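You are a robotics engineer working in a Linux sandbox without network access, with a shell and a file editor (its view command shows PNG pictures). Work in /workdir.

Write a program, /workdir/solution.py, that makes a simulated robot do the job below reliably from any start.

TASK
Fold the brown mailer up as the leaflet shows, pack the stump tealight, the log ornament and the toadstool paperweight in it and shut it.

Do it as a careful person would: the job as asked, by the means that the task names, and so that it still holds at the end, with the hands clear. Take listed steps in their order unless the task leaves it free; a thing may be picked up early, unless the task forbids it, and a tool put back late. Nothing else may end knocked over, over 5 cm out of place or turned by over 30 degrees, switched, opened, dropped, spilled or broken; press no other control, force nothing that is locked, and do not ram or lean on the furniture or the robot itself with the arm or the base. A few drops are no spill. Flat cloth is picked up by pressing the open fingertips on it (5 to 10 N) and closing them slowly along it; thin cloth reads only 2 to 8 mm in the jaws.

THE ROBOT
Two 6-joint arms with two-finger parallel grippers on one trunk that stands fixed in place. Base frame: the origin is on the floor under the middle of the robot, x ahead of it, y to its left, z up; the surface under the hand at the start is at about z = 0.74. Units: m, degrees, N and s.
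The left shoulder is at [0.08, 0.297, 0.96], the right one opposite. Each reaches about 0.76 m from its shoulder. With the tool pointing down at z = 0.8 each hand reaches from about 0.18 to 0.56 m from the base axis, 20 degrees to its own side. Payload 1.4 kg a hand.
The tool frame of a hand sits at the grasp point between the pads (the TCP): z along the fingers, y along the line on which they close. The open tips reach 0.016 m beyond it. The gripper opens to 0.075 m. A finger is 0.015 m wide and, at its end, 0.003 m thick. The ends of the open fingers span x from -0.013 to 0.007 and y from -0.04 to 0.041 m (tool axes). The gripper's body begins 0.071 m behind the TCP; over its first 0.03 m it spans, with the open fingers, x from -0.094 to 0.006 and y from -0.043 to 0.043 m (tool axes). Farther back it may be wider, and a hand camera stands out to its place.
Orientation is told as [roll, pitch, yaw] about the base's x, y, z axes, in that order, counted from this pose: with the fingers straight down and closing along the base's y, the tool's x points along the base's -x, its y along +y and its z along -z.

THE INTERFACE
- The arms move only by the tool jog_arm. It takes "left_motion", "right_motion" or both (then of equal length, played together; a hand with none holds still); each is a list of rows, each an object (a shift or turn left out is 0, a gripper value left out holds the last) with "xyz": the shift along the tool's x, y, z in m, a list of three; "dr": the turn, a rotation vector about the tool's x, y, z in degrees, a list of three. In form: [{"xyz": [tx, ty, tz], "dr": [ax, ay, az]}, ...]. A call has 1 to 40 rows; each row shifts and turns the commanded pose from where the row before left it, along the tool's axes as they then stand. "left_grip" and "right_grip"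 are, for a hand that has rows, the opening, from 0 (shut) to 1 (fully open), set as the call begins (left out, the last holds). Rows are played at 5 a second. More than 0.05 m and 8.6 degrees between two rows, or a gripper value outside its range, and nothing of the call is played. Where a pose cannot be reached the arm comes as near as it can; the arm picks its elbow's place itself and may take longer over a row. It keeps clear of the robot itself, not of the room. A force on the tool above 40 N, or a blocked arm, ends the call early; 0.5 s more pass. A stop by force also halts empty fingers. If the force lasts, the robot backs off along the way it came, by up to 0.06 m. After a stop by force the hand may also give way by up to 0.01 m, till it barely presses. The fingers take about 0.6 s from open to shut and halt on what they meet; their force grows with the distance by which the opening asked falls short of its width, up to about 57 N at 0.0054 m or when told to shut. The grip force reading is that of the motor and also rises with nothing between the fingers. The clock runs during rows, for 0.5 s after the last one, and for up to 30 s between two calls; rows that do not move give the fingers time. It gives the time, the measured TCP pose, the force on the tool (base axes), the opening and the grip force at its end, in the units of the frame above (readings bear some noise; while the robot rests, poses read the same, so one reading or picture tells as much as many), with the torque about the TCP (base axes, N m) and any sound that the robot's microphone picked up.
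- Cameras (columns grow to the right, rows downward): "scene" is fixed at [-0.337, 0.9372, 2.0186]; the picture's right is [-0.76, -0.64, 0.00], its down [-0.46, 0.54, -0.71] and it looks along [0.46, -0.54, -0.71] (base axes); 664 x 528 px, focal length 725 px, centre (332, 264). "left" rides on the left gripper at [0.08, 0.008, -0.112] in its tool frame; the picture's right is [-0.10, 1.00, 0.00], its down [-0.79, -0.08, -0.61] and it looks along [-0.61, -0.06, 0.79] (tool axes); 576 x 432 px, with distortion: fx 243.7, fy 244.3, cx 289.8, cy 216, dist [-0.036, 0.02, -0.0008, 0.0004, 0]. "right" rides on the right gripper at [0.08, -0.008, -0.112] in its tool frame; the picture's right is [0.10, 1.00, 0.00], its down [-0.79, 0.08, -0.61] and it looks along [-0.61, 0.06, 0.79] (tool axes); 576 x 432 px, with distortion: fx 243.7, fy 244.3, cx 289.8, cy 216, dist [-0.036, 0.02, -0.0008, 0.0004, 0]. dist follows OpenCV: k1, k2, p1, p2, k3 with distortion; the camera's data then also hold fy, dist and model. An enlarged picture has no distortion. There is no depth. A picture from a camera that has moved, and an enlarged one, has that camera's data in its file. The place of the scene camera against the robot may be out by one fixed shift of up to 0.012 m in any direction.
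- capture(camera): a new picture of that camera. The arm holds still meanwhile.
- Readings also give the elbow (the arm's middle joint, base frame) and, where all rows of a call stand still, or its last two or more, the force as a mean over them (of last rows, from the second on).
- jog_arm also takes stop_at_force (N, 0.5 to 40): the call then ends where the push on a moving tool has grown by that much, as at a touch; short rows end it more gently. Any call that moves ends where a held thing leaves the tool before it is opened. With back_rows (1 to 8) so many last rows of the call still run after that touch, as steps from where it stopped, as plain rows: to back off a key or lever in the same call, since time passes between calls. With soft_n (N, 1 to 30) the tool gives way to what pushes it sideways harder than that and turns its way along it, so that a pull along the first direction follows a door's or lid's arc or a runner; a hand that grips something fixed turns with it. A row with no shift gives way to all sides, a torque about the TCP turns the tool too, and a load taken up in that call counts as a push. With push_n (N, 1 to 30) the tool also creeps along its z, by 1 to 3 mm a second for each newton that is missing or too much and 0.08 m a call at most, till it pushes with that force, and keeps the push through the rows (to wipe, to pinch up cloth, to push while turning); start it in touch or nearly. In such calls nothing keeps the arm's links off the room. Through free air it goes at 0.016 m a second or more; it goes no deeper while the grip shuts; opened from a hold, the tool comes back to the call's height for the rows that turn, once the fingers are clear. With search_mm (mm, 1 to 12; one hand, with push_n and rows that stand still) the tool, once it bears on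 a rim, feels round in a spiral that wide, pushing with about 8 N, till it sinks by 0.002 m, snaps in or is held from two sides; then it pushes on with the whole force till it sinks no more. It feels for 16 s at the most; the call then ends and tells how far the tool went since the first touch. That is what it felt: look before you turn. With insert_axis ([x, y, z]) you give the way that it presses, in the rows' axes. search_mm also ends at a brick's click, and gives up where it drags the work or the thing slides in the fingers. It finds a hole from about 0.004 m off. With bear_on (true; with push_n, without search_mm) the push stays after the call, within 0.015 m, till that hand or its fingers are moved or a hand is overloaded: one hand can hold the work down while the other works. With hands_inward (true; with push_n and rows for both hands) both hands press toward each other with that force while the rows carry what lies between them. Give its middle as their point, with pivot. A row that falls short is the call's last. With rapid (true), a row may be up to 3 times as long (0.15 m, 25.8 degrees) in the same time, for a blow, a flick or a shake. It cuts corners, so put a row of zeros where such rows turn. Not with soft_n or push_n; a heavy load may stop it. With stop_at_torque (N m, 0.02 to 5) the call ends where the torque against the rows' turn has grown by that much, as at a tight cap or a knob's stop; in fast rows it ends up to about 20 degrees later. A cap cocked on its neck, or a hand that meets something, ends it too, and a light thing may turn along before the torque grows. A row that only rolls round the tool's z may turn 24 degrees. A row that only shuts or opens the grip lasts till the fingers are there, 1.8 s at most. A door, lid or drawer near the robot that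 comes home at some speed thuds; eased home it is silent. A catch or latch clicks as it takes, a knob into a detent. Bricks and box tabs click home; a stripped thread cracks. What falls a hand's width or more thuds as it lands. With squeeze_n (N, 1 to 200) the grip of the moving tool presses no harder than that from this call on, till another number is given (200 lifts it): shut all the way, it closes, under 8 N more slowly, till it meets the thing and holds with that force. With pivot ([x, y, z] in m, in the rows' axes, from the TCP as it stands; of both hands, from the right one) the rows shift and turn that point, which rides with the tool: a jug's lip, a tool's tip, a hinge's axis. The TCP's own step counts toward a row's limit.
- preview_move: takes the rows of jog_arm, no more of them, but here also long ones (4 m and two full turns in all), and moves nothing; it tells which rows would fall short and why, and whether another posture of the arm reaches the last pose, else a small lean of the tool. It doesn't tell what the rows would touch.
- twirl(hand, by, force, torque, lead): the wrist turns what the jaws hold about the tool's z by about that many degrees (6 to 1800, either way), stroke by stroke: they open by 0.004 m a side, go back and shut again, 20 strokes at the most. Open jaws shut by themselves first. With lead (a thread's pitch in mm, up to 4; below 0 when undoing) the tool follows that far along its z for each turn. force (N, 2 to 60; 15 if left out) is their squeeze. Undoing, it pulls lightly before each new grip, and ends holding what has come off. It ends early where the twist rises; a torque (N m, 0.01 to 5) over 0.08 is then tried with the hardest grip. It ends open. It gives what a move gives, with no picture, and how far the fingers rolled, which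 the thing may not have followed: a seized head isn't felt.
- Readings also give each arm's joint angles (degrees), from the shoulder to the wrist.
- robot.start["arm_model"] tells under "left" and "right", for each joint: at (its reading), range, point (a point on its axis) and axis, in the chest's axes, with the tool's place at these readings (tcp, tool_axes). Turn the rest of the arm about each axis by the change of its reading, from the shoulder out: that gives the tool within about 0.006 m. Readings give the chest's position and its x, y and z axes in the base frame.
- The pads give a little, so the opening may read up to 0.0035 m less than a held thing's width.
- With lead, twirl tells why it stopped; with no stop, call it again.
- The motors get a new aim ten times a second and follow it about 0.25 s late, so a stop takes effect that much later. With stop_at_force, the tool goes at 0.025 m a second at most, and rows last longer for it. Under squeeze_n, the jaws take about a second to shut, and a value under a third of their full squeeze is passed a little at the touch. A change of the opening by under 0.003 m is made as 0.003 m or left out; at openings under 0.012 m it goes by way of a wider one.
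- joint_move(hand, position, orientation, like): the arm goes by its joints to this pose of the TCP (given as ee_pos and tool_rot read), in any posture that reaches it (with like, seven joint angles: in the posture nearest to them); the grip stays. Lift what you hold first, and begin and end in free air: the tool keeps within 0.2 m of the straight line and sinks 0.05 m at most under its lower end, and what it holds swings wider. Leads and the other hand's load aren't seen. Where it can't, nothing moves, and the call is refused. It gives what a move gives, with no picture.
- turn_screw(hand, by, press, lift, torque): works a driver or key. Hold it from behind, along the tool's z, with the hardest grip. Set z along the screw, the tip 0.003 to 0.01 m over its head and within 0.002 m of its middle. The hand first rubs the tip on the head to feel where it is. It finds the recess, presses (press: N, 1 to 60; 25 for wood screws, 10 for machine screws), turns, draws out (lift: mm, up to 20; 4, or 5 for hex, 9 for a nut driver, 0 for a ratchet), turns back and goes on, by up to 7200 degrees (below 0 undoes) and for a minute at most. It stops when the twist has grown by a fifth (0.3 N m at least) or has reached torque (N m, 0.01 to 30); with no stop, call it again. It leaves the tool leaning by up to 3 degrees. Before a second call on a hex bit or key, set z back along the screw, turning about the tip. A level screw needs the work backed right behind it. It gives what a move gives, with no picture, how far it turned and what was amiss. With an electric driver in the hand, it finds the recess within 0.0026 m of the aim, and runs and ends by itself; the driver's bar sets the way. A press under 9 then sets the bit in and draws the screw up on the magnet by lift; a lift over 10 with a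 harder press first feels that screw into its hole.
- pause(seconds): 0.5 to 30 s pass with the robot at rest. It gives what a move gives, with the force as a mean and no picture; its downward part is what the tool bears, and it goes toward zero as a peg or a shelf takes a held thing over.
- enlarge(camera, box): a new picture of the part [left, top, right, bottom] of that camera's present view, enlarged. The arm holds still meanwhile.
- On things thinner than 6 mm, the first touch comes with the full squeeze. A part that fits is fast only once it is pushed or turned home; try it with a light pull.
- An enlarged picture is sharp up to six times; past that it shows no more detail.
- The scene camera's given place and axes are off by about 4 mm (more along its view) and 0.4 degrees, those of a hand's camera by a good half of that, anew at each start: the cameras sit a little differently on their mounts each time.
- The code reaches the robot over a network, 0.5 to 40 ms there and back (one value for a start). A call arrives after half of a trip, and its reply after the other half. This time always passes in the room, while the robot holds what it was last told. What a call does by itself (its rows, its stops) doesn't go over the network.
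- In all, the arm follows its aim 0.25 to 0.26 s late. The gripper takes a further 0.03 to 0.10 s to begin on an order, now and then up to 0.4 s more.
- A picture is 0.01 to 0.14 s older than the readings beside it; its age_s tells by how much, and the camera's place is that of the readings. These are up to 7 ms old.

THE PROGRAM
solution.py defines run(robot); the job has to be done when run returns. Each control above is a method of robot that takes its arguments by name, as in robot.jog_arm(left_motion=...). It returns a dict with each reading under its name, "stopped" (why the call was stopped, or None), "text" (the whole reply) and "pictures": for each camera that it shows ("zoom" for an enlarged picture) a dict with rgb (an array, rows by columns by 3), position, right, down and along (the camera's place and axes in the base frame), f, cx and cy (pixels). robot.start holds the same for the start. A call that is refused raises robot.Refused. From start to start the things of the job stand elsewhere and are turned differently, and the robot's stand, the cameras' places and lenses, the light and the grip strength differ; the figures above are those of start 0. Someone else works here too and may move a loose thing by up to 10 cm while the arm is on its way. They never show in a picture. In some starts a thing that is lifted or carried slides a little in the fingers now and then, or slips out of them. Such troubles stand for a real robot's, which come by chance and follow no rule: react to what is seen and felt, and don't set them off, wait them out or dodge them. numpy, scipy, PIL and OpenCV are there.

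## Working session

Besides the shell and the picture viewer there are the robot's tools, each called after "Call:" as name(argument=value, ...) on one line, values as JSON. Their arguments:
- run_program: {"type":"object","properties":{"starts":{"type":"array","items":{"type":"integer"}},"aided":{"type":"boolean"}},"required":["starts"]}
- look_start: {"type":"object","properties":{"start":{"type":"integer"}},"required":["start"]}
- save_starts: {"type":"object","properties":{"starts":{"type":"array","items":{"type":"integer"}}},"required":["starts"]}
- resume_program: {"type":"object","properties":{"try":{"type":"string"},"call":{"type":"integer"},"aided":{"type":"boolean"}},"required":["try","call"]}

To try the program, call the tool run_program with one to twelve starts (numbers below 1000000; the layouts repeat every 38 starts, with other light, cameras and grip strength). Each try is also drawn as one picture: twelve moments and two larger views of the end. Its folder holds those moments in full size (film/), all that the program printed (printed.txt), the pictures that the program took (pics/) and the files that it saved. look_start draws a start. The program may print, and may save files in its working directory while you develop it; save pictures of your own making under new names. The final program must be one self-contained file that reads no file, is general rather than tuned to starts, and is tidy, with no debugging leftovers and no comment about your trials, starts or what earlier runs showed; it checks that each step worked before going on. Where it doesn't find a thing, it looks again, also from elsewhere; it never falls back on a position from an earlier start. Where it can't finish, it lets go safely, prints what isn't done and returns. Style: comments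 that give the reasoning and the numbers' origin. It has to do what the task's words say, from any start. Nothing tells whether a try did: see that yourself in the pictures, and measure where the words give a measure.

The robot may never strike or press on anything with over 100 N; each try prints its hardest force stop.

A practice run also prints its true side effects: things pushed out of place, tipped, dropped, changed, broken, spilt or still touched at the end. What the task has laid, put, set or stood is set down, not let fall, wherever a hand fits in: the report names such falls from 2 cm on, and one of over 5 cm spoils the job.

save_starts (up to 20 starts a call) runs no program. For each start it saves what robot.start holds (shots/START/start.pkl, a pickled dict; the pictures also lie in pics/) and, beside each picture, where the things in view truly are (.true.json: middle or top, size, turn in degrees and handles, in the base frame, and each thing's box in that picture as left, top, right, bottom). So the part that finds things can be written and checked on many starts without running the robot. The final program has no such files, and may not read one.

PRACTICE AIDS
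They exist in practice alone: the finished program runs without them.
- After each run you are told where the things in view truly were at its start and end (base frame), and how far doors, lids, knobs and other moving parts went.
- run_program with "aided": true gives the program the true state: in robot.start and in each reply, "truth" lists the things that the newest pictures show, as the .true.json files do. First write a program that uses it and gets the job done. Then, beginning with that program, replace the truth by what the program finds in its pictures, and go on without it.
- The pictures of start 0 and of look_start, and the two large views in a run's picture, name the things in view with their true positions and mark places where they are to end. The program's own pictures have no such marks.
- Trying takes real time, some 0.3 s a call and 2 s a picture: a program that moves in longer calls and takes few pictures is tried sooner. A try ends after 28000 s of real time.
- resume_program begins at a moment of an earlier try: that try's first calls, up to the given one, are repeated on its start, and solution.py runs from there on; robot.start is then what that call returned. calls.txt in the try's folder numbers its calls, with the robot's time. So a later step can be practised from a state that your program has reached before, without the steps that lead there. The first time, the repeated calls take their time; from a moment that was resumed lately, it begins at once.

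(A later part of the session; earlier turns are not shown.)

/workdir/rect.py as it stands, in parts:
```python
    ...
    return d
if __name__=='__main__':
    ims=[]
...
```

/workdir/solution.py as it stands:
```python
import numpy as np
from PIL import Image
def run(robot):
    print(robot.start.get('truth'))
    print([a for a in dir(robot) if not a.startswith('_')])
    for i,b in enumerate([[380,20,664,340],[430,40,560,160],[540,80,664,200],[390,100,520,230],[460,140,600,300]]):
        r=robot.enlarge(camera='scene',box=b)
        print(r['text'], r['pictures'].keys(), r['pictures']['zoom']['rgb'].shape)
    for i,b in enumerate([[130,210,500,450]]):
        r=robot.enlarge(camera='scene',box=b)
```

View /workdir/v/a.png

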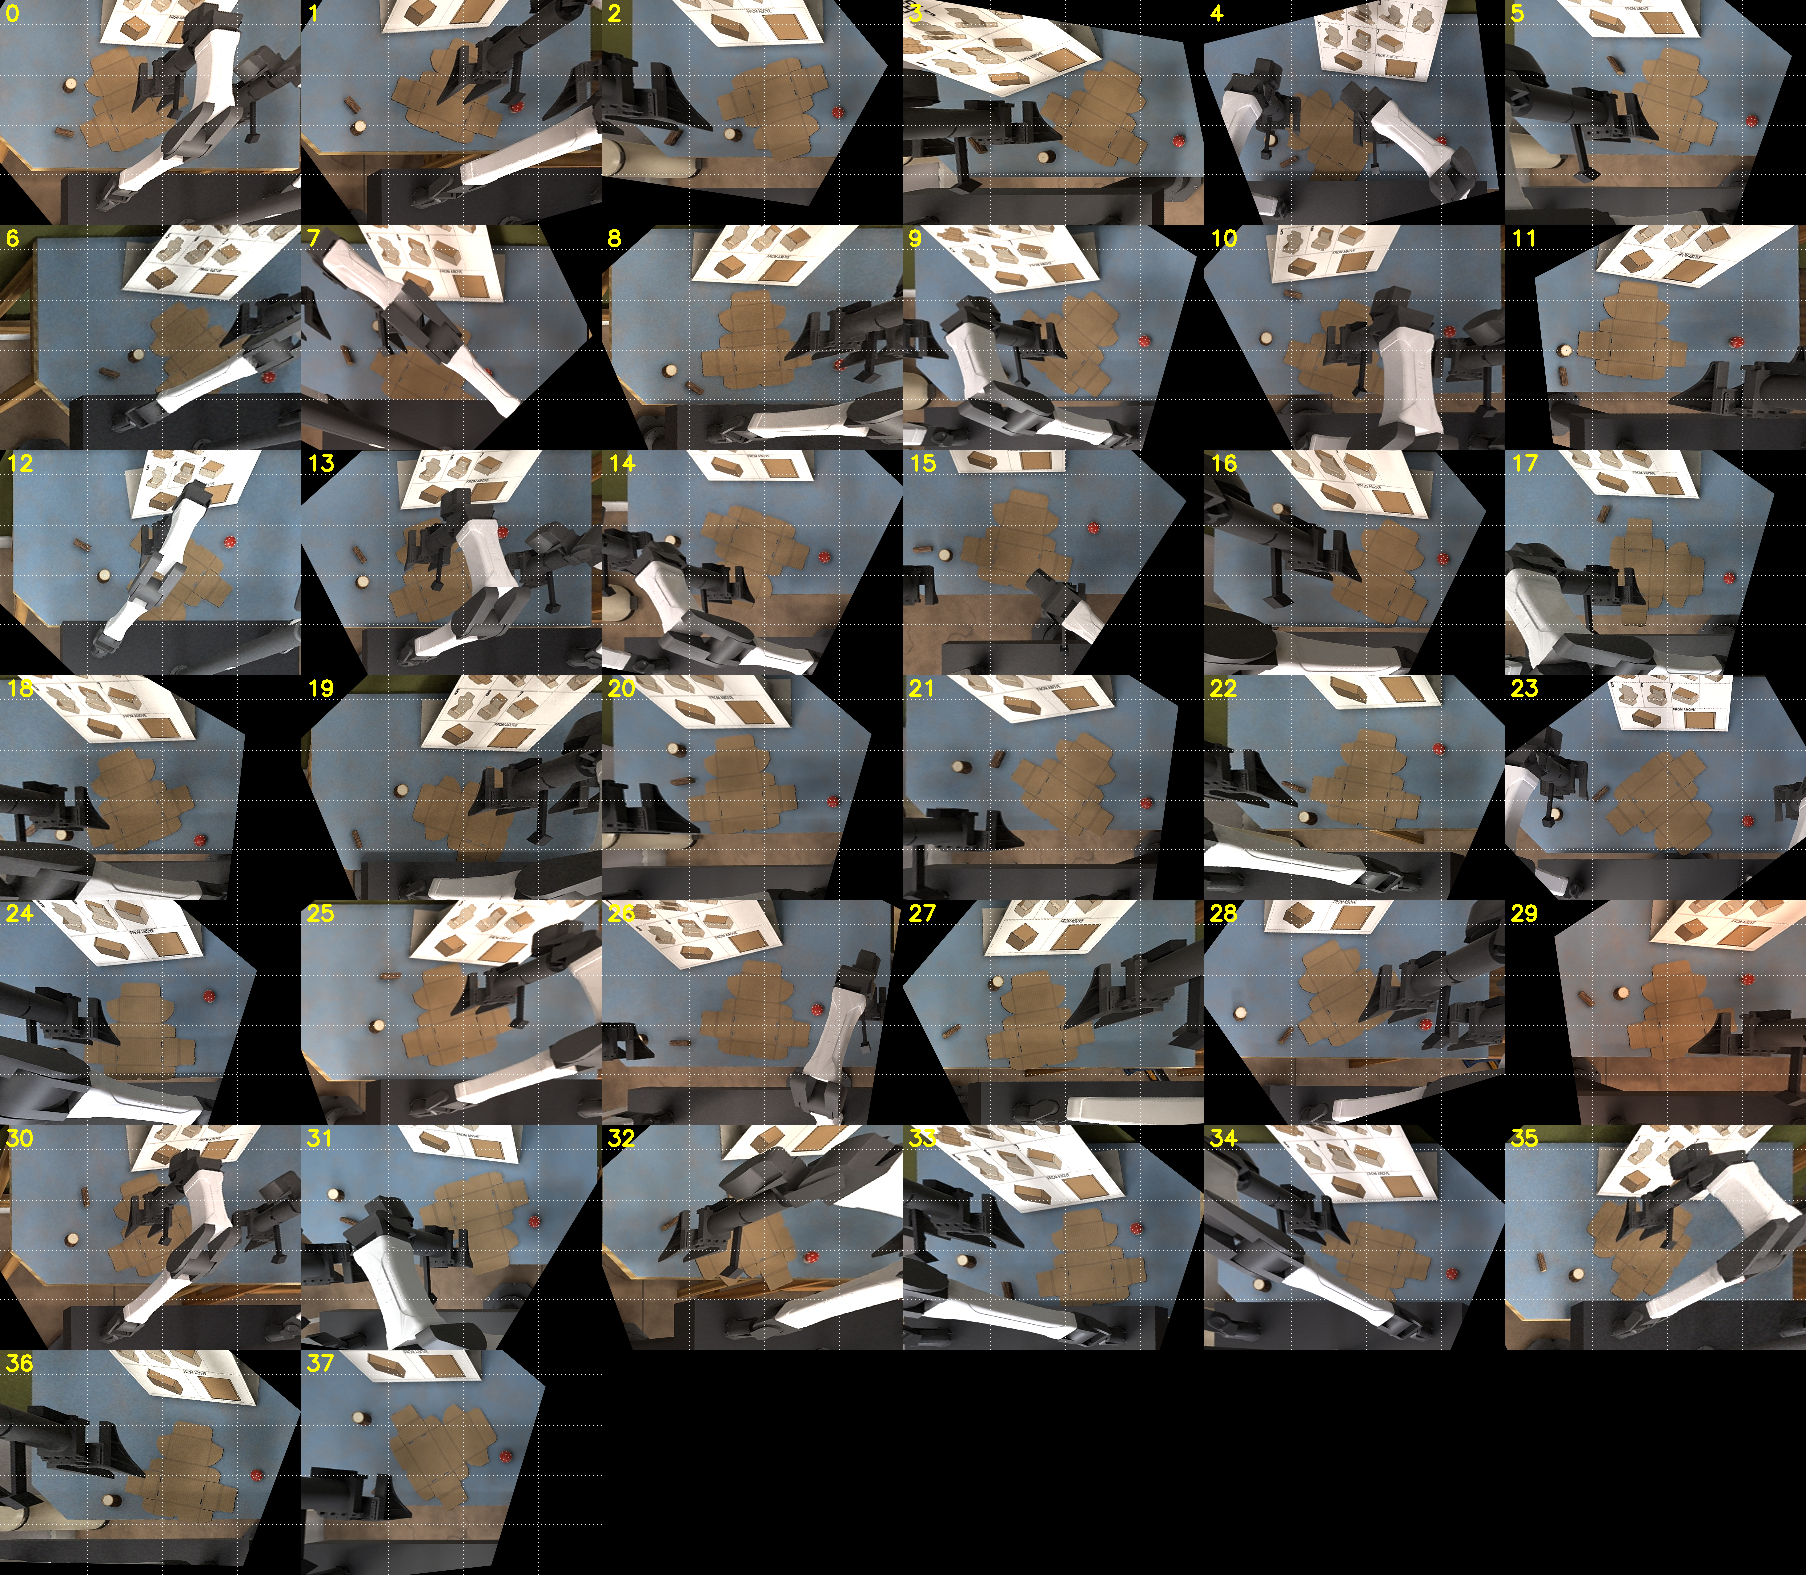

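View /workdir/v/b.png

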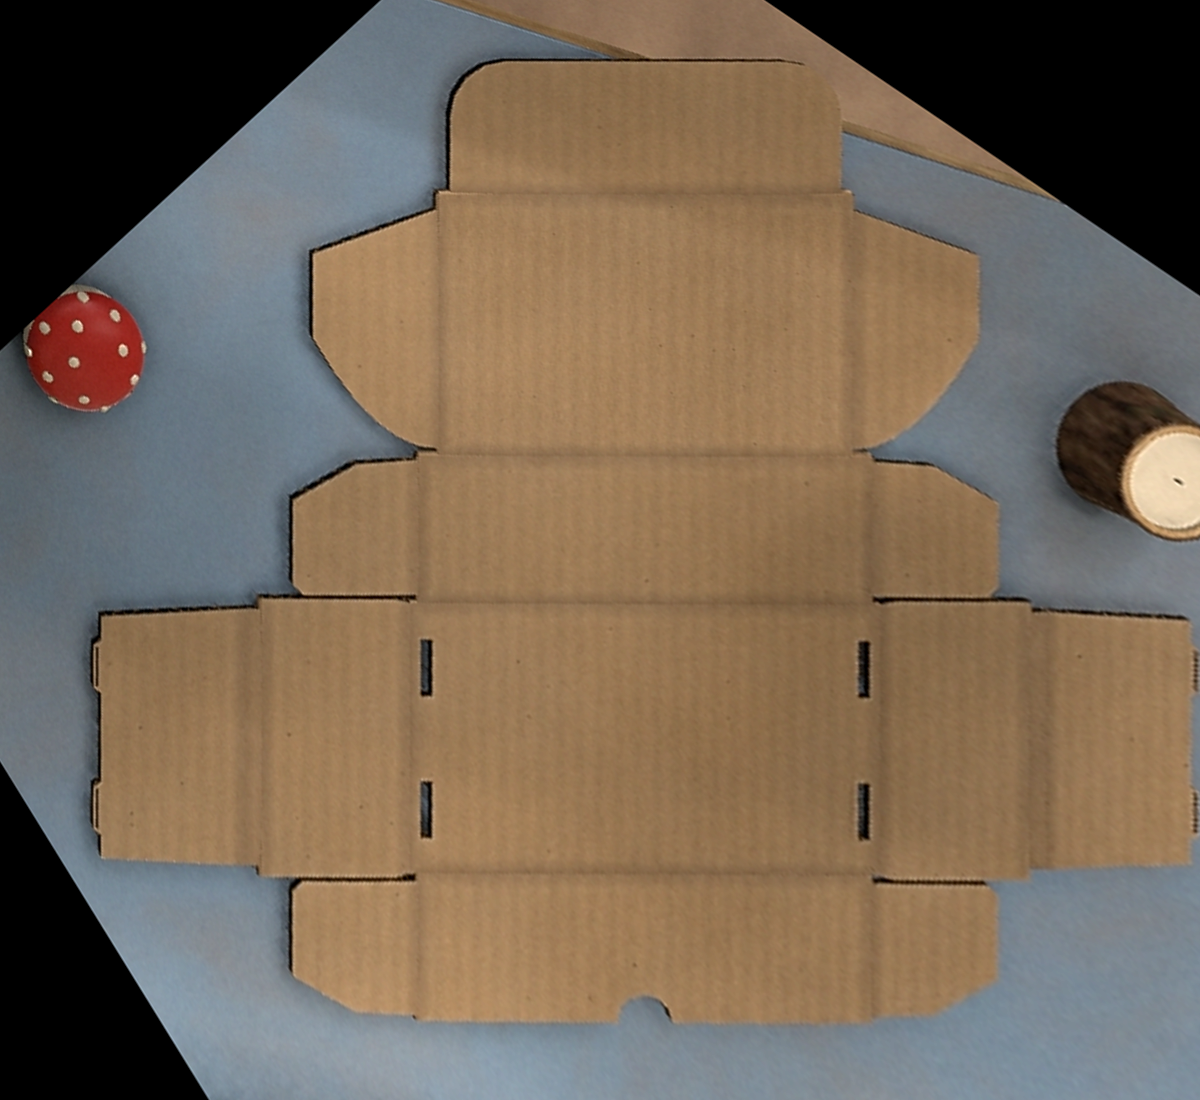

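```bash
cd /workdir; mkdir -p dev; cat > dev/lib0.py <<'E'
import numpy as np, cv2, time, pickle
from scipy.spatial.transform import Rotation as Rot, Slerp
np.set_printoptions(precision=4,suppress=True,linewidth=200)
R0=np.diag([-1.,1,-1])
def rpy2R(r): return Rot.from_euler('xyz',r,degrees=True).as_matrix()@R0
def R2rpy(R): return Rot.from_matrix(R@R0).as_euler('xyz',degrees=True)
def rx(a): return Rot.from_euler('x',a,degrees=True).as_matrix()
def ry(a): return Rot.from_euler('y',a,degrees=True).as_matrix()
def rz(a): return Rot.from_euler('z',a,degrees=True).as_matrix()
class Bot:
    def __init__(s,robot):
        s.r=robot; s.last=robot.start
        s.cmd={h:s.pose(h) for h in('left','right')}
    def pose(s,h): return np.array(s.last[h+'_ee_pos']),rpy2R(s.last[h+'_tool_rot'])
    def rows(s,h,way,step,turn):
        p,R=s.cmd[h]; out=[]
        for q,Q in way:
            q=np.array(q,float); Q=R if Q is None else Q
            rv=Rot.from_matrix(R.T@Q).as_rotvec(degrees=True)
            n=max(1,int(np.ceil(max(np.linalg.norm(q-p)/step,np.linalg.norm(rv)/turn)-1e-9)))
            d=(q-p)/n; dR=Rot.from_rotvec(rv/n,degrees=True).as_matrix()
            for i in range(n):
                out.append({'xyz':(R.T@d).tolist(),'dr':(rv/n).tolist()}); R=R@dR
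            p=q
        return out,(p,R)
    def go(s,left=None,right=None,step=.03,turn=8,lg=None,rg=None,rest=0,show=True,**kw):
        rows={};end={}
        for h,w in(('left',left),('right',right)):
            if w is not None: rows[h],end[h]=s.rows(h,w,step,turn)
        n=max(len(v) for v in rows.values())+rest
        for h in rows: rows[h]+=[{'xyz':[0,0,0]}]*(n-len(rows[h]))
        for k in range(0,n,40):
            a={h+'_motion':v[k:k+40] for h,v in rows.items()}
            if lg is not None: a['left_grip']=lg
            if rg is not None: a['right_grip']=rg
            s.last=s.r.jog_arm(**a,**kw)
            if s.last['stopped']: print('STOPPED',s.last['stopped']); break
        for h in rows:
            s.cmd[h]=end[h] if not s.last['stopped'] else s.pose(h)
            if show:
                p,R=s.pose(h)
                print('t %.1f'%s.last['time'],h[0],'p',p,'err mm',((p-end[h][0])*1000).round(1),'rot err',Rot.from_matrix(R@end[h][1].T).as_rotvec(degrees=True).round(1),'F',s.last[h+'_contact_force'],'w',s.last[h+'_width'])
        return s.last
def angles(r):
    return {t['name'][13:]:t['now'] for t in r.get('truth',[]) if 'now' in t and abs(t['now'])>0.5}
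def mailer(r):
    for t in r.get('truth',[]):
        if t['name']=='brown mailer': return t
E
cat > dev/e1.py <<'E'
def run(robot):
    b=Bot(robot)
    r=b.go(left=[b.cmd['left']]); print(r['text']); print(r.keys(), r['pictures'].keys(), len(r.get('truth',[])))
    for i in range(3): b.go(left=[b.cmd['left']])
    b.go(left=[([.36,.25,.85],R0)],right=[([.36,-.2,.85],R0)])
    for i in range(2): b.go(left=[b.cmd['left']],right=[b.cmd['right']])
    for d in ([.002,0,0],[.002,0,0],[.002,0,0],[-.002,0,0],[-.002,0,0],[-.002,0,0],[0,.002,0],[0,.002,0],[0,.002,0],[0,-.002,0],[0,-.002,0],[0,-.002,0],[0,0,.002],[0,0,.002],[0,0,.002],[0,0,-.002],[0,0,-.002],[0,0,-.002]):
        b.go(left=[(b.cmd['left'][0]+d,None)])
    r=robot.capture(camera='left'); print(r['text'],r.keys())
    def zoom(h,half=.09):
        cam=robot.start['pictures']['scene']; p,R=b.pose(h); d=p-R[:,2]*.05-cam['position']
        z=d@cam['along'];u=cam['f']*(d@cam['right'])/z+cam['cx'];v=cam['f']*(d@cam['down'])/z+cam['cy'];w=half*cam['f']/z
        r=robot.enlarge(camera='scene',box=[int(u-w*1.25),int(v-w),int(u+w*1.25),int(v+w)])
        print('POSE',p.tolist(),R.tolist())
    b.go(left=[([.3,.45,.95],R0)],right=[([.45,-.15,.85],R0)])
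    for yaw in(0,45,90,-45,-90):
        b.go(right=[([.45,-.15,.85],rz(yaw)@R0)],rest=2)
        zoom('right',.12)
    b.go(right=[([.45,-.15,.85],R0)],rg=0,rest=4);zoom('right',.12)
    robot.capture(camera='right')
    b.go(right=[([.45,-.15,.76],R0)])
    r=b.go(right=[([.45,-.15,.73],R0)],stop_at_force=3);print(r['text'])
    zoom('right',.07)
    r=b.go(right=[b.cmd['right']]);print(r['text'])
    b.go(right=[([.45,-.15,.85],R0)])
E
cat dev/lib0.py dev/e1.py > solution.py
```

```text
(no output)
```

Call:
run_program(starts=[20], aided=true)

```text
start 20: the program ran to its end; ended at 42 s after 45 calls; force stops 0; side effects: none; picture: runs/004_start20/film.png
truly, at the start (base frame, m): brown mailer middle [0.405, 0.087, 0.741], turned -84.0 degrees; stump tealight middle [0.617, 0.336, 0.75], turned -89.0 degrees; brown mailer inside top [0.409, 0.088, 0.743], turned -84.0 degrees; log ornament middle [0.492, 0.313, 0.75], turned 100.0 degrees; toadstool paperweight middle [0.406, -0.281, 0.75], turned 74.0 degrees; brown mailer right front ear middle [0.336, -0.035, 0.741], turned to -0.0 degrees (shut 90.0, open 0.0); brown mailer left front ear middle [0.311, 0.191, 0.741], turned to -0.0 degrees (shut 90.0, open 0.0); brown mailer left outer wall middle [0.391, 0.21, 0.741], turned to -0.0 degrees (shut 90.0, open 0.0); brown mailer left wall top middle [0.388, 0.242, 0.741], turned to 0.0 degrees (shut 90.0, open 0.0); brown mailer left inner wall middle [0.384, 0.274, 0.741], turned to 0.0 degrees (shut 90.0, open 0.0); brown mailer front wall middle [0.322, 0.078, 0.741], turned to 0.0 degrees (shut 90.0, open 0.0); brown mailer right outer wall middle [0.418, -0.035, 0.741], turned to -0.0 degrees (shut 90.0, open 0.0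); brown mailer right wall top middle [0.422, -0.068, 0.741], turned to 0.0 degrees (shut 90.0, open 0.0); brown mailer left back ear middle [0.474, 0.209, 0.741], turned to 0.0 degrees (shut 90.0, open 0.0); brown mailer right inner wall middle [0.425, -0.1, 0.741], turned to 0.0 degrees (shut 90.0, open 0.0); brown mailer back wall middle [0.488, 0.096, 0.741], turned to -0.0 degrees (shut 90.0, open 0.0)
truly, at the end (base frame, m): brown mailer middle [0.405, 0.087, 0.741], turned -84.0 degrees; stump tealight middle [0.617, 0.336, 0.75], turned -89.0 degrees; brown mailer inside top [0.409, 0.088, 0.743], turned -84.0 degrees; log ornament middle [0.492, 0.313, 0.75], turned 100.0 degrees; toadstool paperweight middle [0.406, -0.281, 0.75], turned 74.0 degrees; brown mailer right inner wall middle [0.425, -0.1, 0.741], turned to 0.0 degrees (shut 90.0, open 0.0); brown mailer right wall top middle [0.422, -0.068, 0.741], turned to 0.0 degrees (shut 90.0, open 0.0); brown mailer right outer wall middle [0.418, -0.035, 0.741], turned to -0.0 degrees (shut 90.0, open 0.0); brown mailer right back ear middle [0.499, -0.017, 0.741], turned to 0.0 degrees (shut 90.0, open 0.0); brown mailer right front ear middle [0.336, -0.035, 0.741], turned to -0.0 degrees (shut 90.0, open 0.0); brown mailer right lid wing middle [0.581, 0.002, 0.741], turned to 0.0 degrees (shut 90.0, open 0.0); brown mailer back wall middle [0.488, 0.096, 0.741], turned to -0.0 degrees (shut 90.0, open 0.0); brown mailer front wall middle [0.322, 0.078, 0.741], turned to 0.0 degrees (shut 90.0, open 0.0); brown mailer left inner wall middle [0.384, 0.274, 0.741], turned to 0.0 degrees (shut 90.0, open 0.0); brown mailer lid middle [0.569, 0.105, 0.741], turned to -0.0 degrees (shut 90.0, open 0.0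); brown mailer left wall top middle [0.388, 0.242, 0.741], turned to 0.0 degrees (shut 90.0, open 0.0)
truly, parts that move: brown mailer right front ear turns from 90 (shut) to 0 (open) degrees: -0 at the start, -0 to -0 on the way, -0 at the end; brown mailer left front ear turns from 90 (shut) to 0 (open) degrees: -0 at the start, -0 to -0 on the way, -0 at the end; brown mailer left outer wall turns from 90 (shut) to 0 (open) degrees: -0 at the start, -0 to -0 on the way, -0 at the end; brown mailer left wall top turns from 90 (shut) to 0 (open) degrees: 0 at the start, 0 to 0 on the way, 0 at the end; brown mailer left inner wall turns from 90 (shut) to 0 (open) degrees: 0 at the start, 0 to 0 on the way, 0 at the end; brown mailer front wall turns from 90 (shut) to 0 (open) degrees: 0 at the start, 0 to 0 on the way, 0 at the end; brown mailer right outer wall turns from 90 (shut) to 0 (open) degrees: -0 at the start, -0 to -0 on the way, -0 at the end; brown mailer right wall top turns from 90 (shut) to 0 (open) degrees: 0 at the start, 0 to 0 on the way, 0 at the end
.9999695385116513]]
t 39.3 r p [ 0.45   -0.1506  0.7627] err mm [ 0.  -0.6  2.7] rot err [ 0.1 -0.3 -0.1] F [2.2, 0.8, 1.1] w 0.0
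STOPPED stopped in row 1 (right hand): the force on the tool changed by as much as was asked; the commanded pose now lies on the row's line, as far along as the tool got
t 40.2 r p [ 0.449  -0.1512  0.7609] err mm [-1.  -1.2 30.9] rot err [ 0.   0.  -0.1] F [0.3, 0.9, 0.1] w 0.0
time: 40.2
left_ee_pos: [0.3009, 0.4505, 0.95]
left_tool_rot: [0.6, 0.1, 0.1]
left_contact_force: [-0.7, -0.1, 0.1]
left_moment: [-0.01, 0.0, 0.04]
left_width: 0.075
left_grasp_force: 0.0
left_joint angles: [-27.6, 11.1, 0.0, 99.2, 69.5, 90.6, -27.5]
left_elbow: [0.1229, 0.3331, 1.219]
right_ee_pos: [0.449, -0.1512, 0.7609]
right_tool_rot: [0.0, 0.0, -0.1]
right_contact_force: [0.3, 0.9, 0.1]
right_moment: [0.0, -0.01, -0.03]
right_width: 0.0
right_grasp_force: 42.2
right_joint angles: [19.0, 53.8, 0.0, 77.0, 49.2, 90.0, 19.0]
right_elbow: [0.2801, -0.2239, 1.1162]
right joints allow a turn about the tool's z of: [100.0, -140.0]
chest position: [0.0, 0.0002, 0.96]
chest axes: [[1.0, 0.0, 0.0], [0.0, 1.0, 0.0], [0.0, 0.0, 1.0]]
stopped in row 1 (right hand): the force on the tool changed by as much as was asked; the commanded pose now lies on the row's line, as far along as the tool got
POSE [0.449, -0.1512, 0.7609] [[-0.9999984769132877, 0.0017453283658983088, 0.0], [0.0017453283658983088, 0.9999984769132877, 0.0], [0.0, 0.0, -1.0]]
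t 41.0 r p [ 0.4479 -0.1506  0.7607] err mm [-1.1  0.6 -0.2] rot err [-0.1  0.1  0.1] F [-2.5, -1.1, 0.5] w 0.0
time: 41.0
left_ee_pos: [0.3009, 0.4505, 0.95]
left_tool_rot: [0.6, 0.1, 0.1]
left_contact_force: [-0.3, -1.1, -0.2]
left_mean force: [0.09, 0.25, -0.12]
left_moment: [0.02, -0.01, -0.01]
left_width: 0.075
left_grasp_force: 0.1
left_joint angles: [-27.6, 11.1, 0.0, 99.2, 69.5, 90.6, -27.5]
left_elbow: [0.1229, 0.3331, 1.219]
right_ee_pos: [0.4479, -0.1506, 0.7607]
right_tool_rot: [-0.1, 0.1, 0.0]
right_contact_force: [-2.5, -1.1, 0.5]
right_mean force: [1.43, 0.57, -0.53]
right_moment: [0.03, 0.01, 0.03]
right_width: 0.0
right_grasp_force: 42.5
right_joint angles: [19.1, 53.8, 0.0, 77.1, 49.3, 90.0, 19.1]
right_elbow: [0.2801, -0.2239, 1.1162]
right joints allow a turn about the tool's z of: [100.0, -140.0]
chest position: [0.0, 0.0002, 0.96]
chest axes: [[1.0, 0.0, 0.0], [0.0, 1.0, 0.0], [0.0, 0.0, 1.0]]
t 42.1 r p [ 0.4492 -0.152   0.8488] err mm [-0.8 -2.  -1.2] rot err [-0.1  0.4  0. ] F [-0.6, 0.0, -0.6] w 0.0
```

```bash
cd /workdir; d=$(ls -d runs/* | tail -1); ls $d/pics | grep png; cat $d/printed.txt | cut -c1-260
```

```text
000_left.png
000_right.png
000_scene.png
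029_left.png
033_zoom.png
035_zoom.png
038_zoom.png
040_zoom.png
043_zoom.png
045_zoom.png
046_right.png
050_zoom.png
t 0.8 l p [0.3319 0.2148 0.9859] err mm [0.1 0.1 0. ] rot err [0. 0. 0.] F [-0.2, 0.8, -0.3] w 0.075
time: 0.8
left_ee_pos: [0.3319, 0.2148, 0.9859]
left_tool_rot: [-0.2, -0.1, 0.1]
left_contact_force: [-0.2, 0.8, -0.3]
left_mean force: [0.39, -0.27, -0.1]
left_moment: [0.0, -0.02, 0.0]
left_width: 0.075
left_grasp_force: 0.0
left_joint angles: [15.0, 11.9, 0.0, 90.1, 77.9, 89.8, 15.1]
left_elbow: [0.132, 0.281, 1.218]
right_ee_pos: [0.2709, -0.0413, 0.9722]
right_tool_rot: [-0.1, -0.4, 0.2]
right_contact_force: [-0.6, 0.3, -0.1]
right_mean force: [-0.19, 0.21, -0.33]
right_moment: [-0.02, 0.0, 0.01]
right_width: 0.075
right_grasp_force: 0.2
right_joint angles: [45.6, 20.0, 0.0, 82.7, 77.1, 90.4, 45.4]
right_elbow: [0.137, -0.221, 1.208]
left joints allow a turn about the tool's z of: [140.0, -100.0]
chest position: [0.0, 0.0002, 0.96]
chest axes: [[1.0, 0.0, 0.0], [0.0, 1.0, 0.0], [0.0, 0.0, 1.0]]
dict_keys(['stopped', 'text', 'time', 'left_ee_pos', 'left_tool_rot', 'left_contact_force', 'left_mean force', 'left_moment', 'left_width', 'left_grasp_force', 'left_joint angles', 'left_elbow', 'right_ee_pos', 'right_tool_rot', 'right_contact_force', 'right_m
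t 1.5 l p [0.3319 0.2148 0.9859] err mm [0.1 0.1 0. ] rot err [0. 0. 0.] F [0.3, 0.1, 0.0] w 0.075
t 2.3 l p [0.3319 0.2148 0.9859] err mm [0.1 0.1 0. ] rot err [0. 0. 0.] F [1.0, 1.0, -1.0] w 0.075
t 3.0 l p [0.3319 0.2148 0.9859] err mm [0.1 0.1 0. ] rot err [0. 0. 0.] F [-0.2, 0.4, 0.0] w 0.075
t 5.1 l p [0.3605 0.2493 0.8506] err mm [ 0.5 -0.7  0.6] rot err [-0.1 -0.3  0.1] F [0.8, 0.3, 0.5] w 0.075
t 5.1 r p [ 0.3601 -0.2013  0.8512] err mm [ 0.1 -1.3  1.2] rot err [-0.4 -0.5 -0.1] F [-0.7, -0.8, 0.3] w 0.075
t 5.9 l p [0.3604 0.2494 0.8506] err mm [ 0.4 -0.6  0.6] rot err [-0.1 -0.2  0.1] F [-0.3, 0.8, 0.9] w 0.075
t 5.9 r p [ 0.3599 -0.2012  0.8514] err mm [-0.1 -1.2  1.4] rot err [-0.4 -0.5 -0.1] F [-0.5, 1.5, 0.5] w 0.075
t 6.6 l p [0.3603 0.2494 0.8505] err mm [ 0.3 -0.6  0.5] rot err [-0.1 -0.2  0.1] F [0.1, -0.1, 0.5] w 0.075
t 6.6 r p [ 0.3599 -0.2012  0.8513] err mm [-0.1 -1.2  1.3] rot err [-0.4 -0.5 -0.1] F [-0.9, -0.7, 1.1] w 0.075
t 7.4 l p [0.3602 0.2495 0.8491] err mm [-1.8 -0.5 -0.9] rot err [-0.   0.1  0.1] F [-0.2, 0.1, 0.2] w 0.075
t 8.1 l p [0.3628 0.2492 0.8495] err mm [-1.2 -0.8 -0.5] rot err [-0.1 -0.1  0.1] F [-0.6, -0.6, 0.4] w 0.075
t 8.9 l p [0.3646 0.2482 0.85  ] err mm [-1.4 -1.8  0. ] rot err [-0.1 -0.3 -0. ] F [0.6, -0.4, -0.8] w 0.075
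t 9.6 l p [0.3644 0.2487 0.8501] err mm [ 0.4 -1.3  0.1] rot err [-0.1 -0.2  0.1] F [0.9, 0.7, -0.1] w 0.075
t 10.3 l p [0.3599 0.2491 0.8477] err mm [-2.1 -0.9 -2.3] rot err [-0.   0.4  0. ] F [2.0, -0.6, -0.9] w 0.075
t 11.1 l p [0.3583 0.2493 0.8479] err mm [-1.7 -0.7 -2.1] rot err [-0.   0.4  0.1] F [0.6, -0.3, 0.3] w 0.075
t 11.8 l p [0.3581 0.2515 0.8488] err mm [-1.9 -0.5 -1.2] rot err [-0.   0.3  0.1] F [0.9, -0.1, -0.2] w 0.075
t 12.6 l p [0.3588 0.2536 0.8485] err mm [-1.2 -0.4 -1.5] rot err [-0.   0.3  0.1] F [0.6, 0.2, -0.5] w 0.075
t 13.3 l p [0.3591 0.2548 0.8486] err mm [-0.9 -1.2 -1.4] rot err [-0.   0.3  0.1] F [1.6, -0.8, -0.2] w 0.075
t 14.1 l p [0.3589 0.2536 0.8487] err mm [-1.1 -0.4 -1.3] rot err [-0.   0.3  0. ] F [1.0, -0.6, -0.9] w 0.075
t 14.8 l p [0.3587 0.2533 0.8485] err mm [-1.3  1.3 -1.5] rot err [-0.   0.3  0. ] F [0.2, 0.4, -0.3] w 0.075
t 15.6 l p [0.3584 0.2519 0.8487] err mm [-1.6  1.9 -1.3] rot err [-0.   0.3  0. ] F [-0.5, 0.3, 0.6] w 0.075
t 16.3 l p [0.3584 0.2517 0.8493] err mm [-1.6  1.7 -2.7] rot err [-0.   0.3  0. ] F [-0.2, 0.6, -0.8] w 0.075
t 17.0 l p [0.3591 0.2517 0.8506] err mm [-0.9  1.7 -3.4] rot err [-0.   0.3  0. ] F [0.9, 0.0, -0.5] w 0.075
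t 17.8 l p [0.3583 0.2506 0.852 ] err mm [-1.7  0.6 -4. ] rot err [-0.   0.4  0. ] F [-0.8, 0.4, 0.1] w 0.075
t 18.5 l p [0.3589 0.2504 0.8516] err mm [-1.1  0.4 -2.4] rot err [ 0.   0.3 -0.1] F [-2.6, 2.1, 0.0] w 0.075
t 19.3 l p [0.3587 0.2505 0.8517] err mm [-1.3  0.5 -0.3] rot err [ 0.   0.3 -0.1] F [1.1, -0.2, -1.3] w 0.075
t 20.0 l p [0.3603 0.2505 0.8511] err mm [0.3 0.5 1.1] rot err [-0.1 -0.   0. ] F [1.5, 0.8, 0.9] w 0.075
taken dict_keys(['stopped', 'text', 'taken', 'truth', 'pictures'])
t 22.2 l p [0.3003 0.4501 0.9498] err mm [ 0.3  0.1 -0.2] rot err [0.4 0.2 0.1] F [-0.2, -0.5, -0.9] w 0.075
t 22.2 r p [ 0.4525 -0.1532  0.8498] err mm [ 2.5 -3.2 -0.2] rot err [-0.2 -0.7  0.1] F [-0.9, 0.0, -0.3] w 0.075
t 23.3 r p [ 0.4525 -0.1532  0.8498] err mm [ 2.5 -3.2 -0.2] rot err [-0.2 -0.7  0.1] F [-1.8, -0.7, 0.9] w 0.075
POSE [0.4525, -0.1532, 0.8498] [[-0.9999238466874082, -0.0017026725064577671, 0.012223000130589487], [-0.0017451981114497393, 0.9999924590103938, -0.003469323550460036], [-0.01221700083524717, -0.0034903909067233703, -0.999919277772916]]
t 25.5 r p [ 0.4502 -0.1512  0.8481] err mm [ 0.2 -1.2 -1.9] rot err [-0.3  0.1 -0.4] F [1.9, 0.3, 0.1] w 0.075
POSE [0.4502, -0.1512, 0.8481] [[-0.7120162857141323, -0.702158490388251, -0.0025026493049585046], [-0.7021434280548435, 0.712018544904625, -0.004919161645380924], [0.00523596383141958, -0.0017453044413689102, -0.9999847691815926]]
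t 27.7 r p [ 0.4494 -0.1512  0.847 ] err mm [-0.6 -1.2 -3. ] rot err [-0.5  0.7 -0.2] F [-2.3, -1.0, 0.3] w 0.075
POSE [0.4494, -0.1512, 0.847] [[-0.003490518501913731, -0.9999189056272682, -0.01224738542524803], [-0.9999558309539396, 0.0035970023486784353, -0.008683185781738436], [0.008726535498373936, 0.01221653564929035, -0.9998872955663182]]
t 32.1 r p [ 0.4496 -0.1498  0.8474] err mm [-0.4  0.2 -2.6] rot err [-0.1  0.3  0.4] F [0.4, 1.3, -0.1] w 0.075
POSE [0.4496, -0.1498, 0.8474] [[-0.7120249615135872, 0.7021369212217701, -0.004919150210041936], [0.7021519835551775, 0.7120227023230945, -0.0025026717819243557], [0.001745328365898309, -0.005235955856592642, -0.9999847691815927]]
t 34.3 r p [ 0.4487 -0.1504  0.8474] err mm [-1.3 -0.4 -2.6] rot err [-0.1  0.3  0.2] F [1.3, -0.5, -0.4] w 0.075
POSE [0.4487, -0.1504, 0.8474] [[-0.003490646098658956, 0.9999802318879645, -0.005229839682717861], [0.9999923845803573, 0.003481465145714735, -0.001763570732935199], [-0.0017453283658983092, -0.005235955856592643, -0.9999847691815927]]
t 38.1 r p [ 0.4512 -0.1502  0.8511] err mm [ 1.2 -0.2  1.1] rot err [ 0.2 -0.4 -0.2] F [-1.2, -0.6, 0.7] w 0.0
POSE [0.4512, -0.1502, 0.8511] [[-0.9999695385116513, 0.003466261151306829, 0.0069933598810696974], [0.0034905663505110304, 0.9999879004168919, 0.003466261151306829], [-0.0069812602979615525, 0.0034905663505110304, -0.9999695385116513]]
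t 39.3 r p [ 0.45   -0.1506  0.7627] err mm [ 0.  -0.6  2.7] rot err [ 0.1 -0.3 -0.1] F [2.2, 0.8, 1.1] w 0.0
STOPPED stopped in row 1 (right hand): the force on the tool changed by as much as was asked; the commanded pose now lies on the row's line, as far along as the tool got
t 40.2 r p [ 0.449  -0.1512  0.7609] err mm [-1.  -1.2 30.9] rot err [ 0.   0.  -0.1] F [0.3, 0.9, 0.1] w 0.0
time: 40.2
left_ee_pos: [0.3009, 0.4505, 0.95]
left_tool_rot: [0.6, 0.1, 0.1]
left_contact_force: [-0.7, -0.1, 0.1]
left_moment: [-0.01, 0.0, 0.04]
left_width: 0.075
left_grasp_force: 0.0
left_joint angles: [-27.6, 11.1, 0.0, 99.2, 69.5, 90.6, -27.5]
left_elbow: [0.1229, 0.3331, 1.219]
right_ee_pos: [0.449, -0.1512, 0.7609]
right_tool_rot: [0.0, 0.0, -0.1]
right_contact_force: [0.3, 0.9, 0.1]
right_moment: [0.0, -0.01, -0.03]
right_width: 0.0
right_grasp_force: 42.2
right_joint angles: [19.0, 53.8, 0.0, 77.0, 49.2, 90.0, 19.0]
right_elbow: [0.2801, -0.2239, 1.1162]
right joints allow a turn about the tool's z of: [100.0, -140.0]
chest position: [0.0, 0.0002, 0.96]
chest axes: [[1.0, 0.0, 0.0], [0.0, 1.0, 0.0], [0.0, 0.0, 1.0]]
stopped in row 1 (right hand): the force on the tool changed by as much as was asked; the commanded pose now lies on the row's line, as far along as the tool got
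POSE [0.449, -0.1512, 0.7609] [[-0.9999984769132877, 0.0017453283658983088, 0.0], [0.0017453283658983088, 0.9999984769132877, 0.0], [0.0, 0.0, -1.0]]
t 41.0 r p [ 0.4479 -0.1506  0.7607] err mm [-1.1  0.6 -0.2] rot err [-0.1  0.1  0.1] F [-2.5, -1.1, 0.5] w 0.0
time: 41.0
left_ee_pos: [0.3009, 0.4505, 0.95]
left_tool_rot: [0.6, 0.1, 0.1]
left_contact_force: [-0.3, -1.1, -0.2]
left_mean force: [0.09, 0.25, -0.12]
left_moment: [0.02, -0.01, -0.01]
left_width: 0.075
left_grasp_force: 0.1
left_joint angles: [-27.6, 11.1, 0.0, 99.2, 69.5, 90.6, -27.5]
left_elbow: [0.1229, 0.3331, 1.219]
right_ee_pos: [0.4479, -0.1506, 0.7607]
right_tool_rot: [-0.1, 0.1, 0.0]
right_contact_force: [-2.5, -1.1, 0.5]
right_mean force: [1.43, 0.57, -0.53]
right_moment: [0.03, 0.01, 0.03]
right_width: 0.0
right_grasp_force: 42.5
right_joint angles: [19.1, 53.8, 0.0, 77.1, 49.3, 90.0, 19.1]
right_elbow: [0.2801, -0.2239, 1.1162]
right joints allow a turn about the tool's z of: [100.0, -140.0]
chest position: [0.0, 0.0002, 0.96]
chest axes: [[1.0, 0.0, 0.0], [0.0, 1.0, 0.0], [0.0, 0.0, 1.0]]
t 42.1 r p [ 0.4492 -0.152   0.8488] err mm [-0.8 -2.  -1.2] rot err [-0.1  0.4  0. ] F [-0.6, 0.0, -0.6] w 0.0
```

```bash
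cd /workdir; cat > mont.py <<'E'
import sys,cv2,numpy as np,glob
# usage: mont.py run cols gain scale pics...
def mont(files,cols,gain=1,scale=1,out='v/a.png'):
    t=[]
    for f in files:
        im=cv2.imread(f); im=(255*np.clip(im/255.*gain,0,1)**0.8).astype(np.uint8)
        im=cv2.resize(im,(int(664*scale),int(528*scale)),interpolation=cv2.INTER_AREA)
        cv2.putText(im,f.split('/')[-1][:-4],(4,16),0,.5,(0,255,255),1); t.append(im)
    while len(t)%cols: t.append(t[0]*0)
    cv2.imwrite(out,np.vstack([np.hstack(t[k:k+cols]) for k in range(0,len(t),cols)]))
if __name__=='__main__':
    run=sorted(glob.glob('runs/*'))[-1] if sys.argv[1]=='last' else glob.glob('runs/'+sys.argv[1]+'*')[0]
    fs=[]
    for p in sys.argv[5:]: fs+=sorted(f for f in glob.glob(run+'/'+(p if '/' in p else 'pics/'+p)+'*.png') if '/000_' not in f or p.startswith('000'))
    mont(fs,int(sys.argv[2]),float(sys.argv[3]),float(sys.argv[4]))
E
python3 mont.py last 3 2.0 1 '*zoom' 046 029
```

```text
(no output)
```

View /workdir/v/a.png

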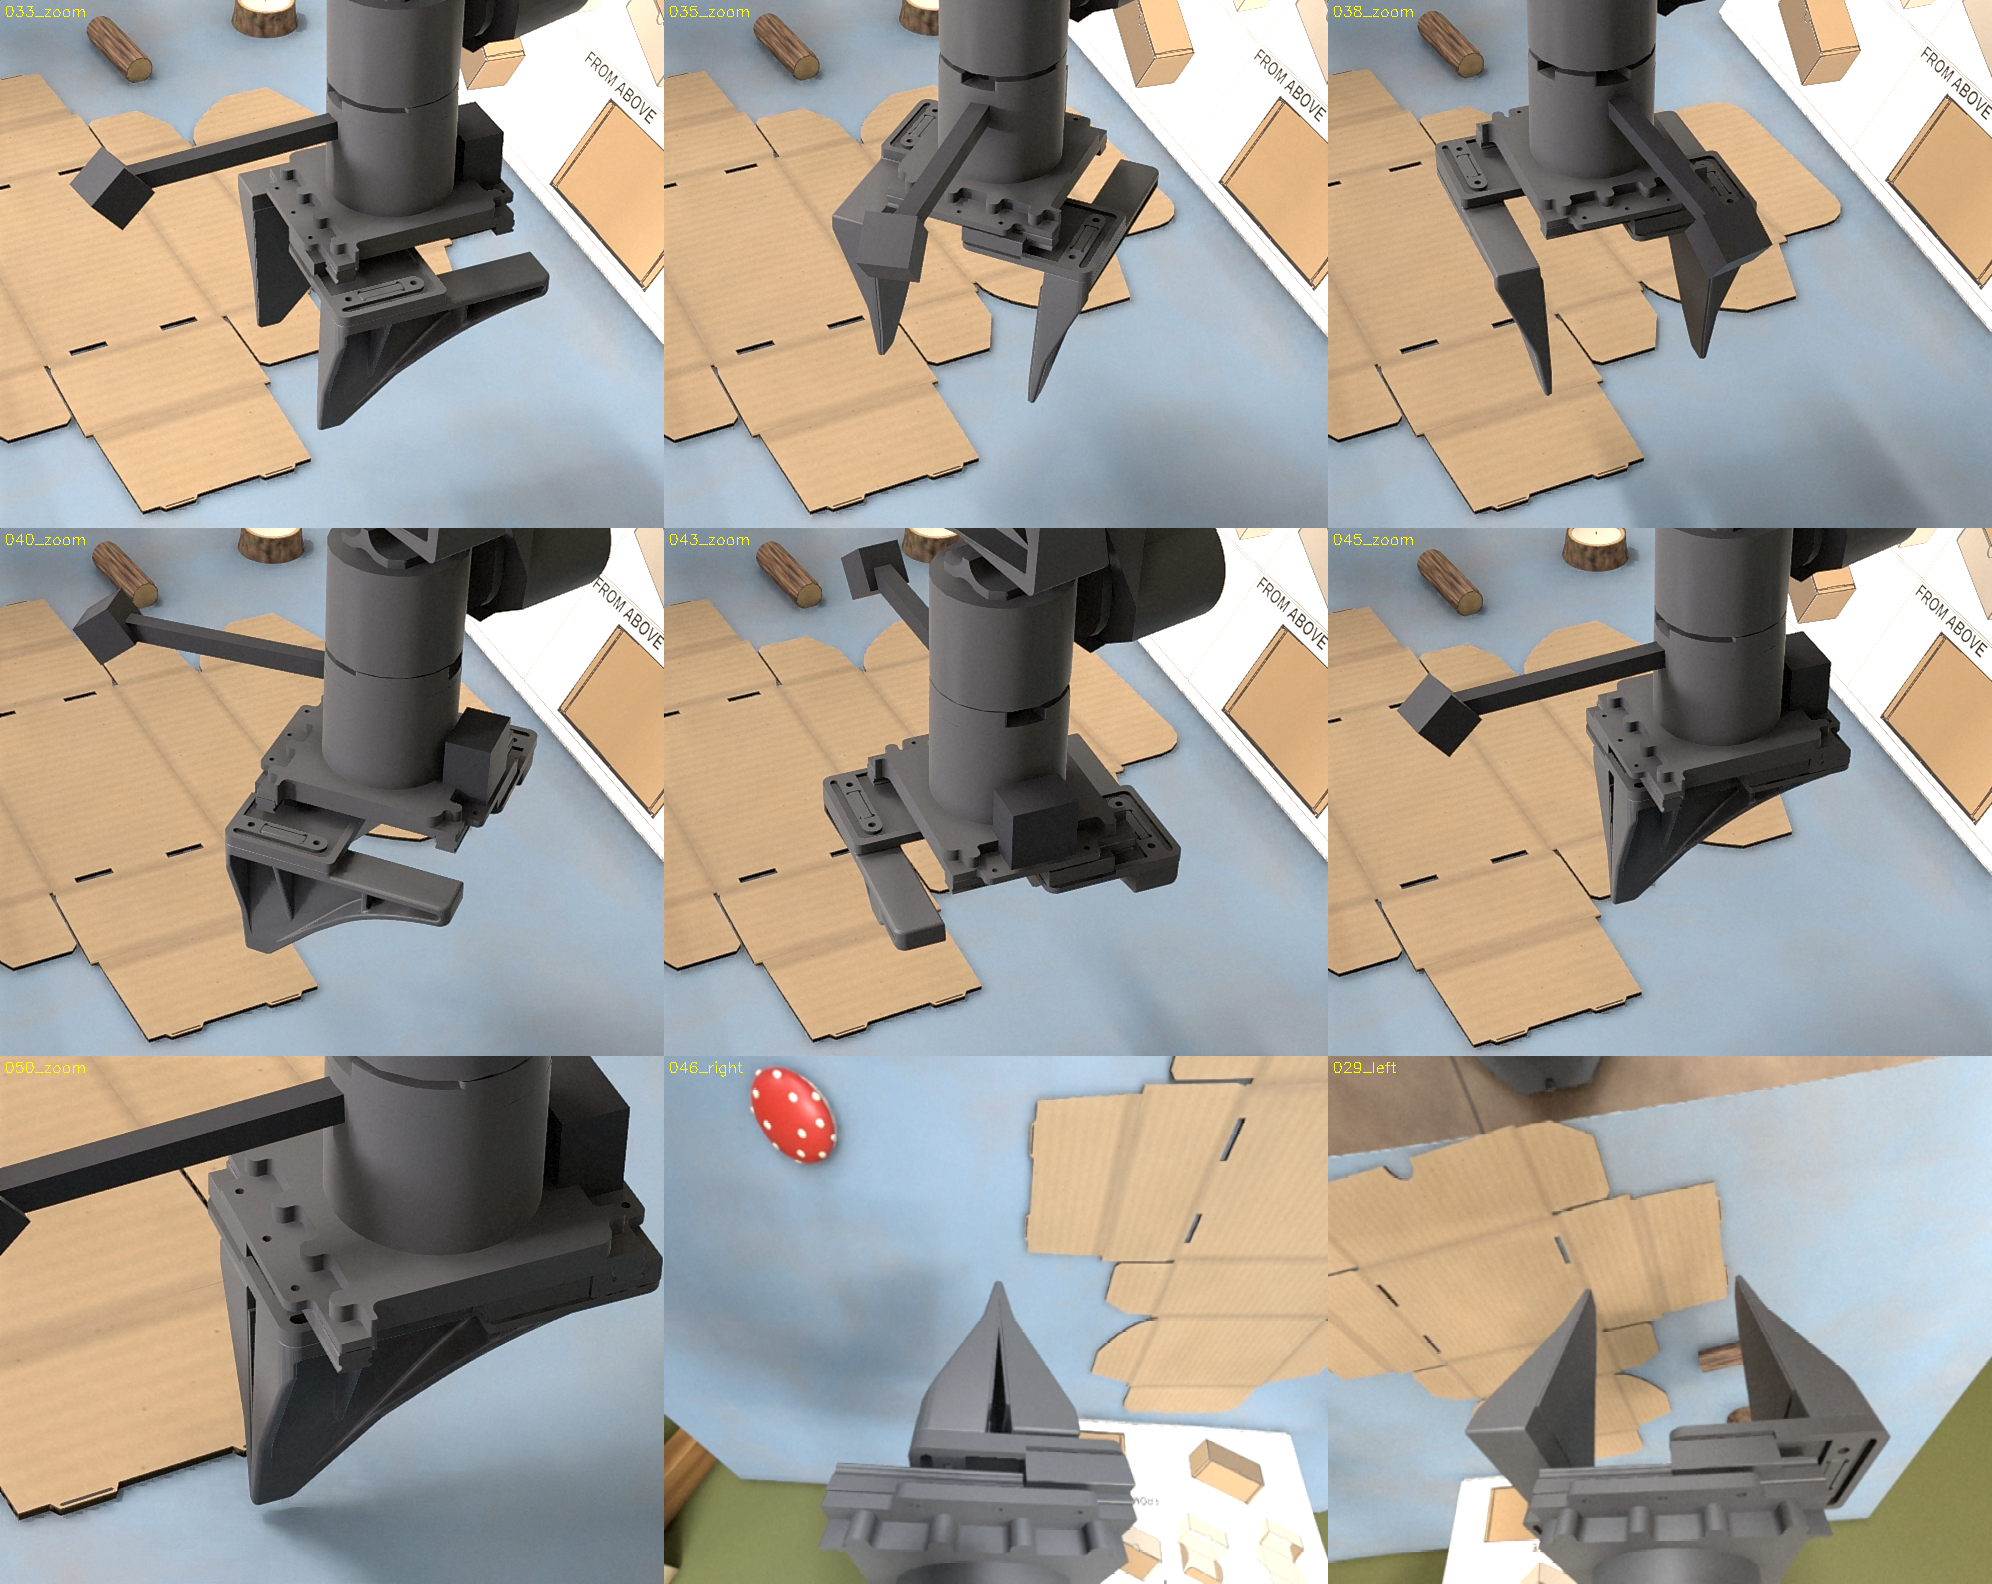

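```bash
cd /workdir; cat >> dev/lib0.py <<'E'
_log=open('log.txt','w')
import builtins
def print(*a):
    builtins.print(*a,file=_log,flush=True)
def ori(yaw,lean=0,roll=0): return rz(yaw)@rx(roll)@ry(-lean)@R0
TIP=np.array([0.002,0,0.016])
class Exp(Bot):
    def frame(s,m):
        s.c=np.array(m['centre'])*[1,1,0]+[0,0,.74]; s.yaw=m['yaw']+90; s.M=rz(m['yaw'])
    def W(s,u,v,z): return s.c+s.M@np.array([u,v,z])/1000
    def T(s,u,v,z,yaw,lean=0,roll=0,tip=TIP):
        R=ori(yaw+s.yaw,lean,roll); return s.W(u,v,z)-R@tip,R
    def tip(s,h,tip=TIP):
        p,R=s.pose(h); return (s.M.T@(p+R@tip-s.c)*1000).round(1)
    def zoom(s,u,v,z=20,half=.1):
        cam=s.r.start['pictures']['scene']; d=s.W(u,v,z)-cam['position']
        z=d@cam['along'];u=cam['f']*(d@cam['right'])/z+cam['cx'];v=cam['f']*(d@cam['down'])/z+cam['cy'];w=half*cam['f']/z
        u=np.clip(u,w*1.25,663-w*1.25);v=np.clip(v,w,527-w)
        r=s.r.enlarge(camera='scene',box=[int(u-w*1.25),int(v-w),int(u+w*1.25),int(v+w)])
        return r
    def mv(s,tag,left=None,right=None,**kw):
        r=s.go(left=left,right=right,show=False,rest=kw.pop('rest',2),**kw)
        o=[tag]
        for h,w in(('left',left),('right',right)):
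            if w is not None:
                p,R=s.cmd[h]; c=(s.M.T@(p+R@TIP-s.c)*1000).round(0)
                o+=[h[0],'cmd',c,'tip',s.tip(h),'F',(s.M.T@r.get(h+'_mean force',r[h+'_contact_force'])).round(1)]
        m=mailer(r)
        o+=[angles(r)]
        if m: o+=[(s.M.T@(np.array(m['centre'])-s.c)*1000).round(0),m['yaw'],m['tilt']]
        o+=[l for l in r['text'].split('\n') if 'sound' in l or 'click' in l]
        print(*o); return r
E
cat > dev/e2.py <<'E'
def run(robot):
    b=Exp(robot); b.frame(mailer(robot.start)); T=b.T
    b.mv('up',left=[T(-40,0,80,-45,20)],right=[T(240,0,80,0,0,30)],lg=0,rg=0)
    robot.capture(camera='scene')
    for z in (20,10,5,0,-5,-10,-15,-20):
        b.mv('down',left=[T(-40,0,z,-45,20)],right=[T(240,0,max(z,-5),0,0,30)])
    b.zoom(200,0)
    for u in (230,220,210,200):
        b.mv('in',right=[T(u,0,-3,0,0,30)])
    b.zoom(200,0)
    for u,z in ((200,5),(200,12),(200,20),(195,30)):
        b.mv('lift',right=[T(u,0,z,0,0,30)]); b.zoom(170,0)
    for u,z in ((170,30),(140,30),(120,40),(100,45),(85,45)):
        b.mv('fold',right=[T(u,0,z,0,0,30)]); b.zoom(130,0,40,.13)
    for u,z in ((100,45),(130,45),(220,60)):
        b.mv('back',right=[T(u,0,z,0,0,30)]); b.zoom(130,0,40,.13)
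    r=robot.pause(seconds=10); print(angles(r))
E
cat dev/lib0.py dev/e2.py > solution.py
```

```text
(no output)
```

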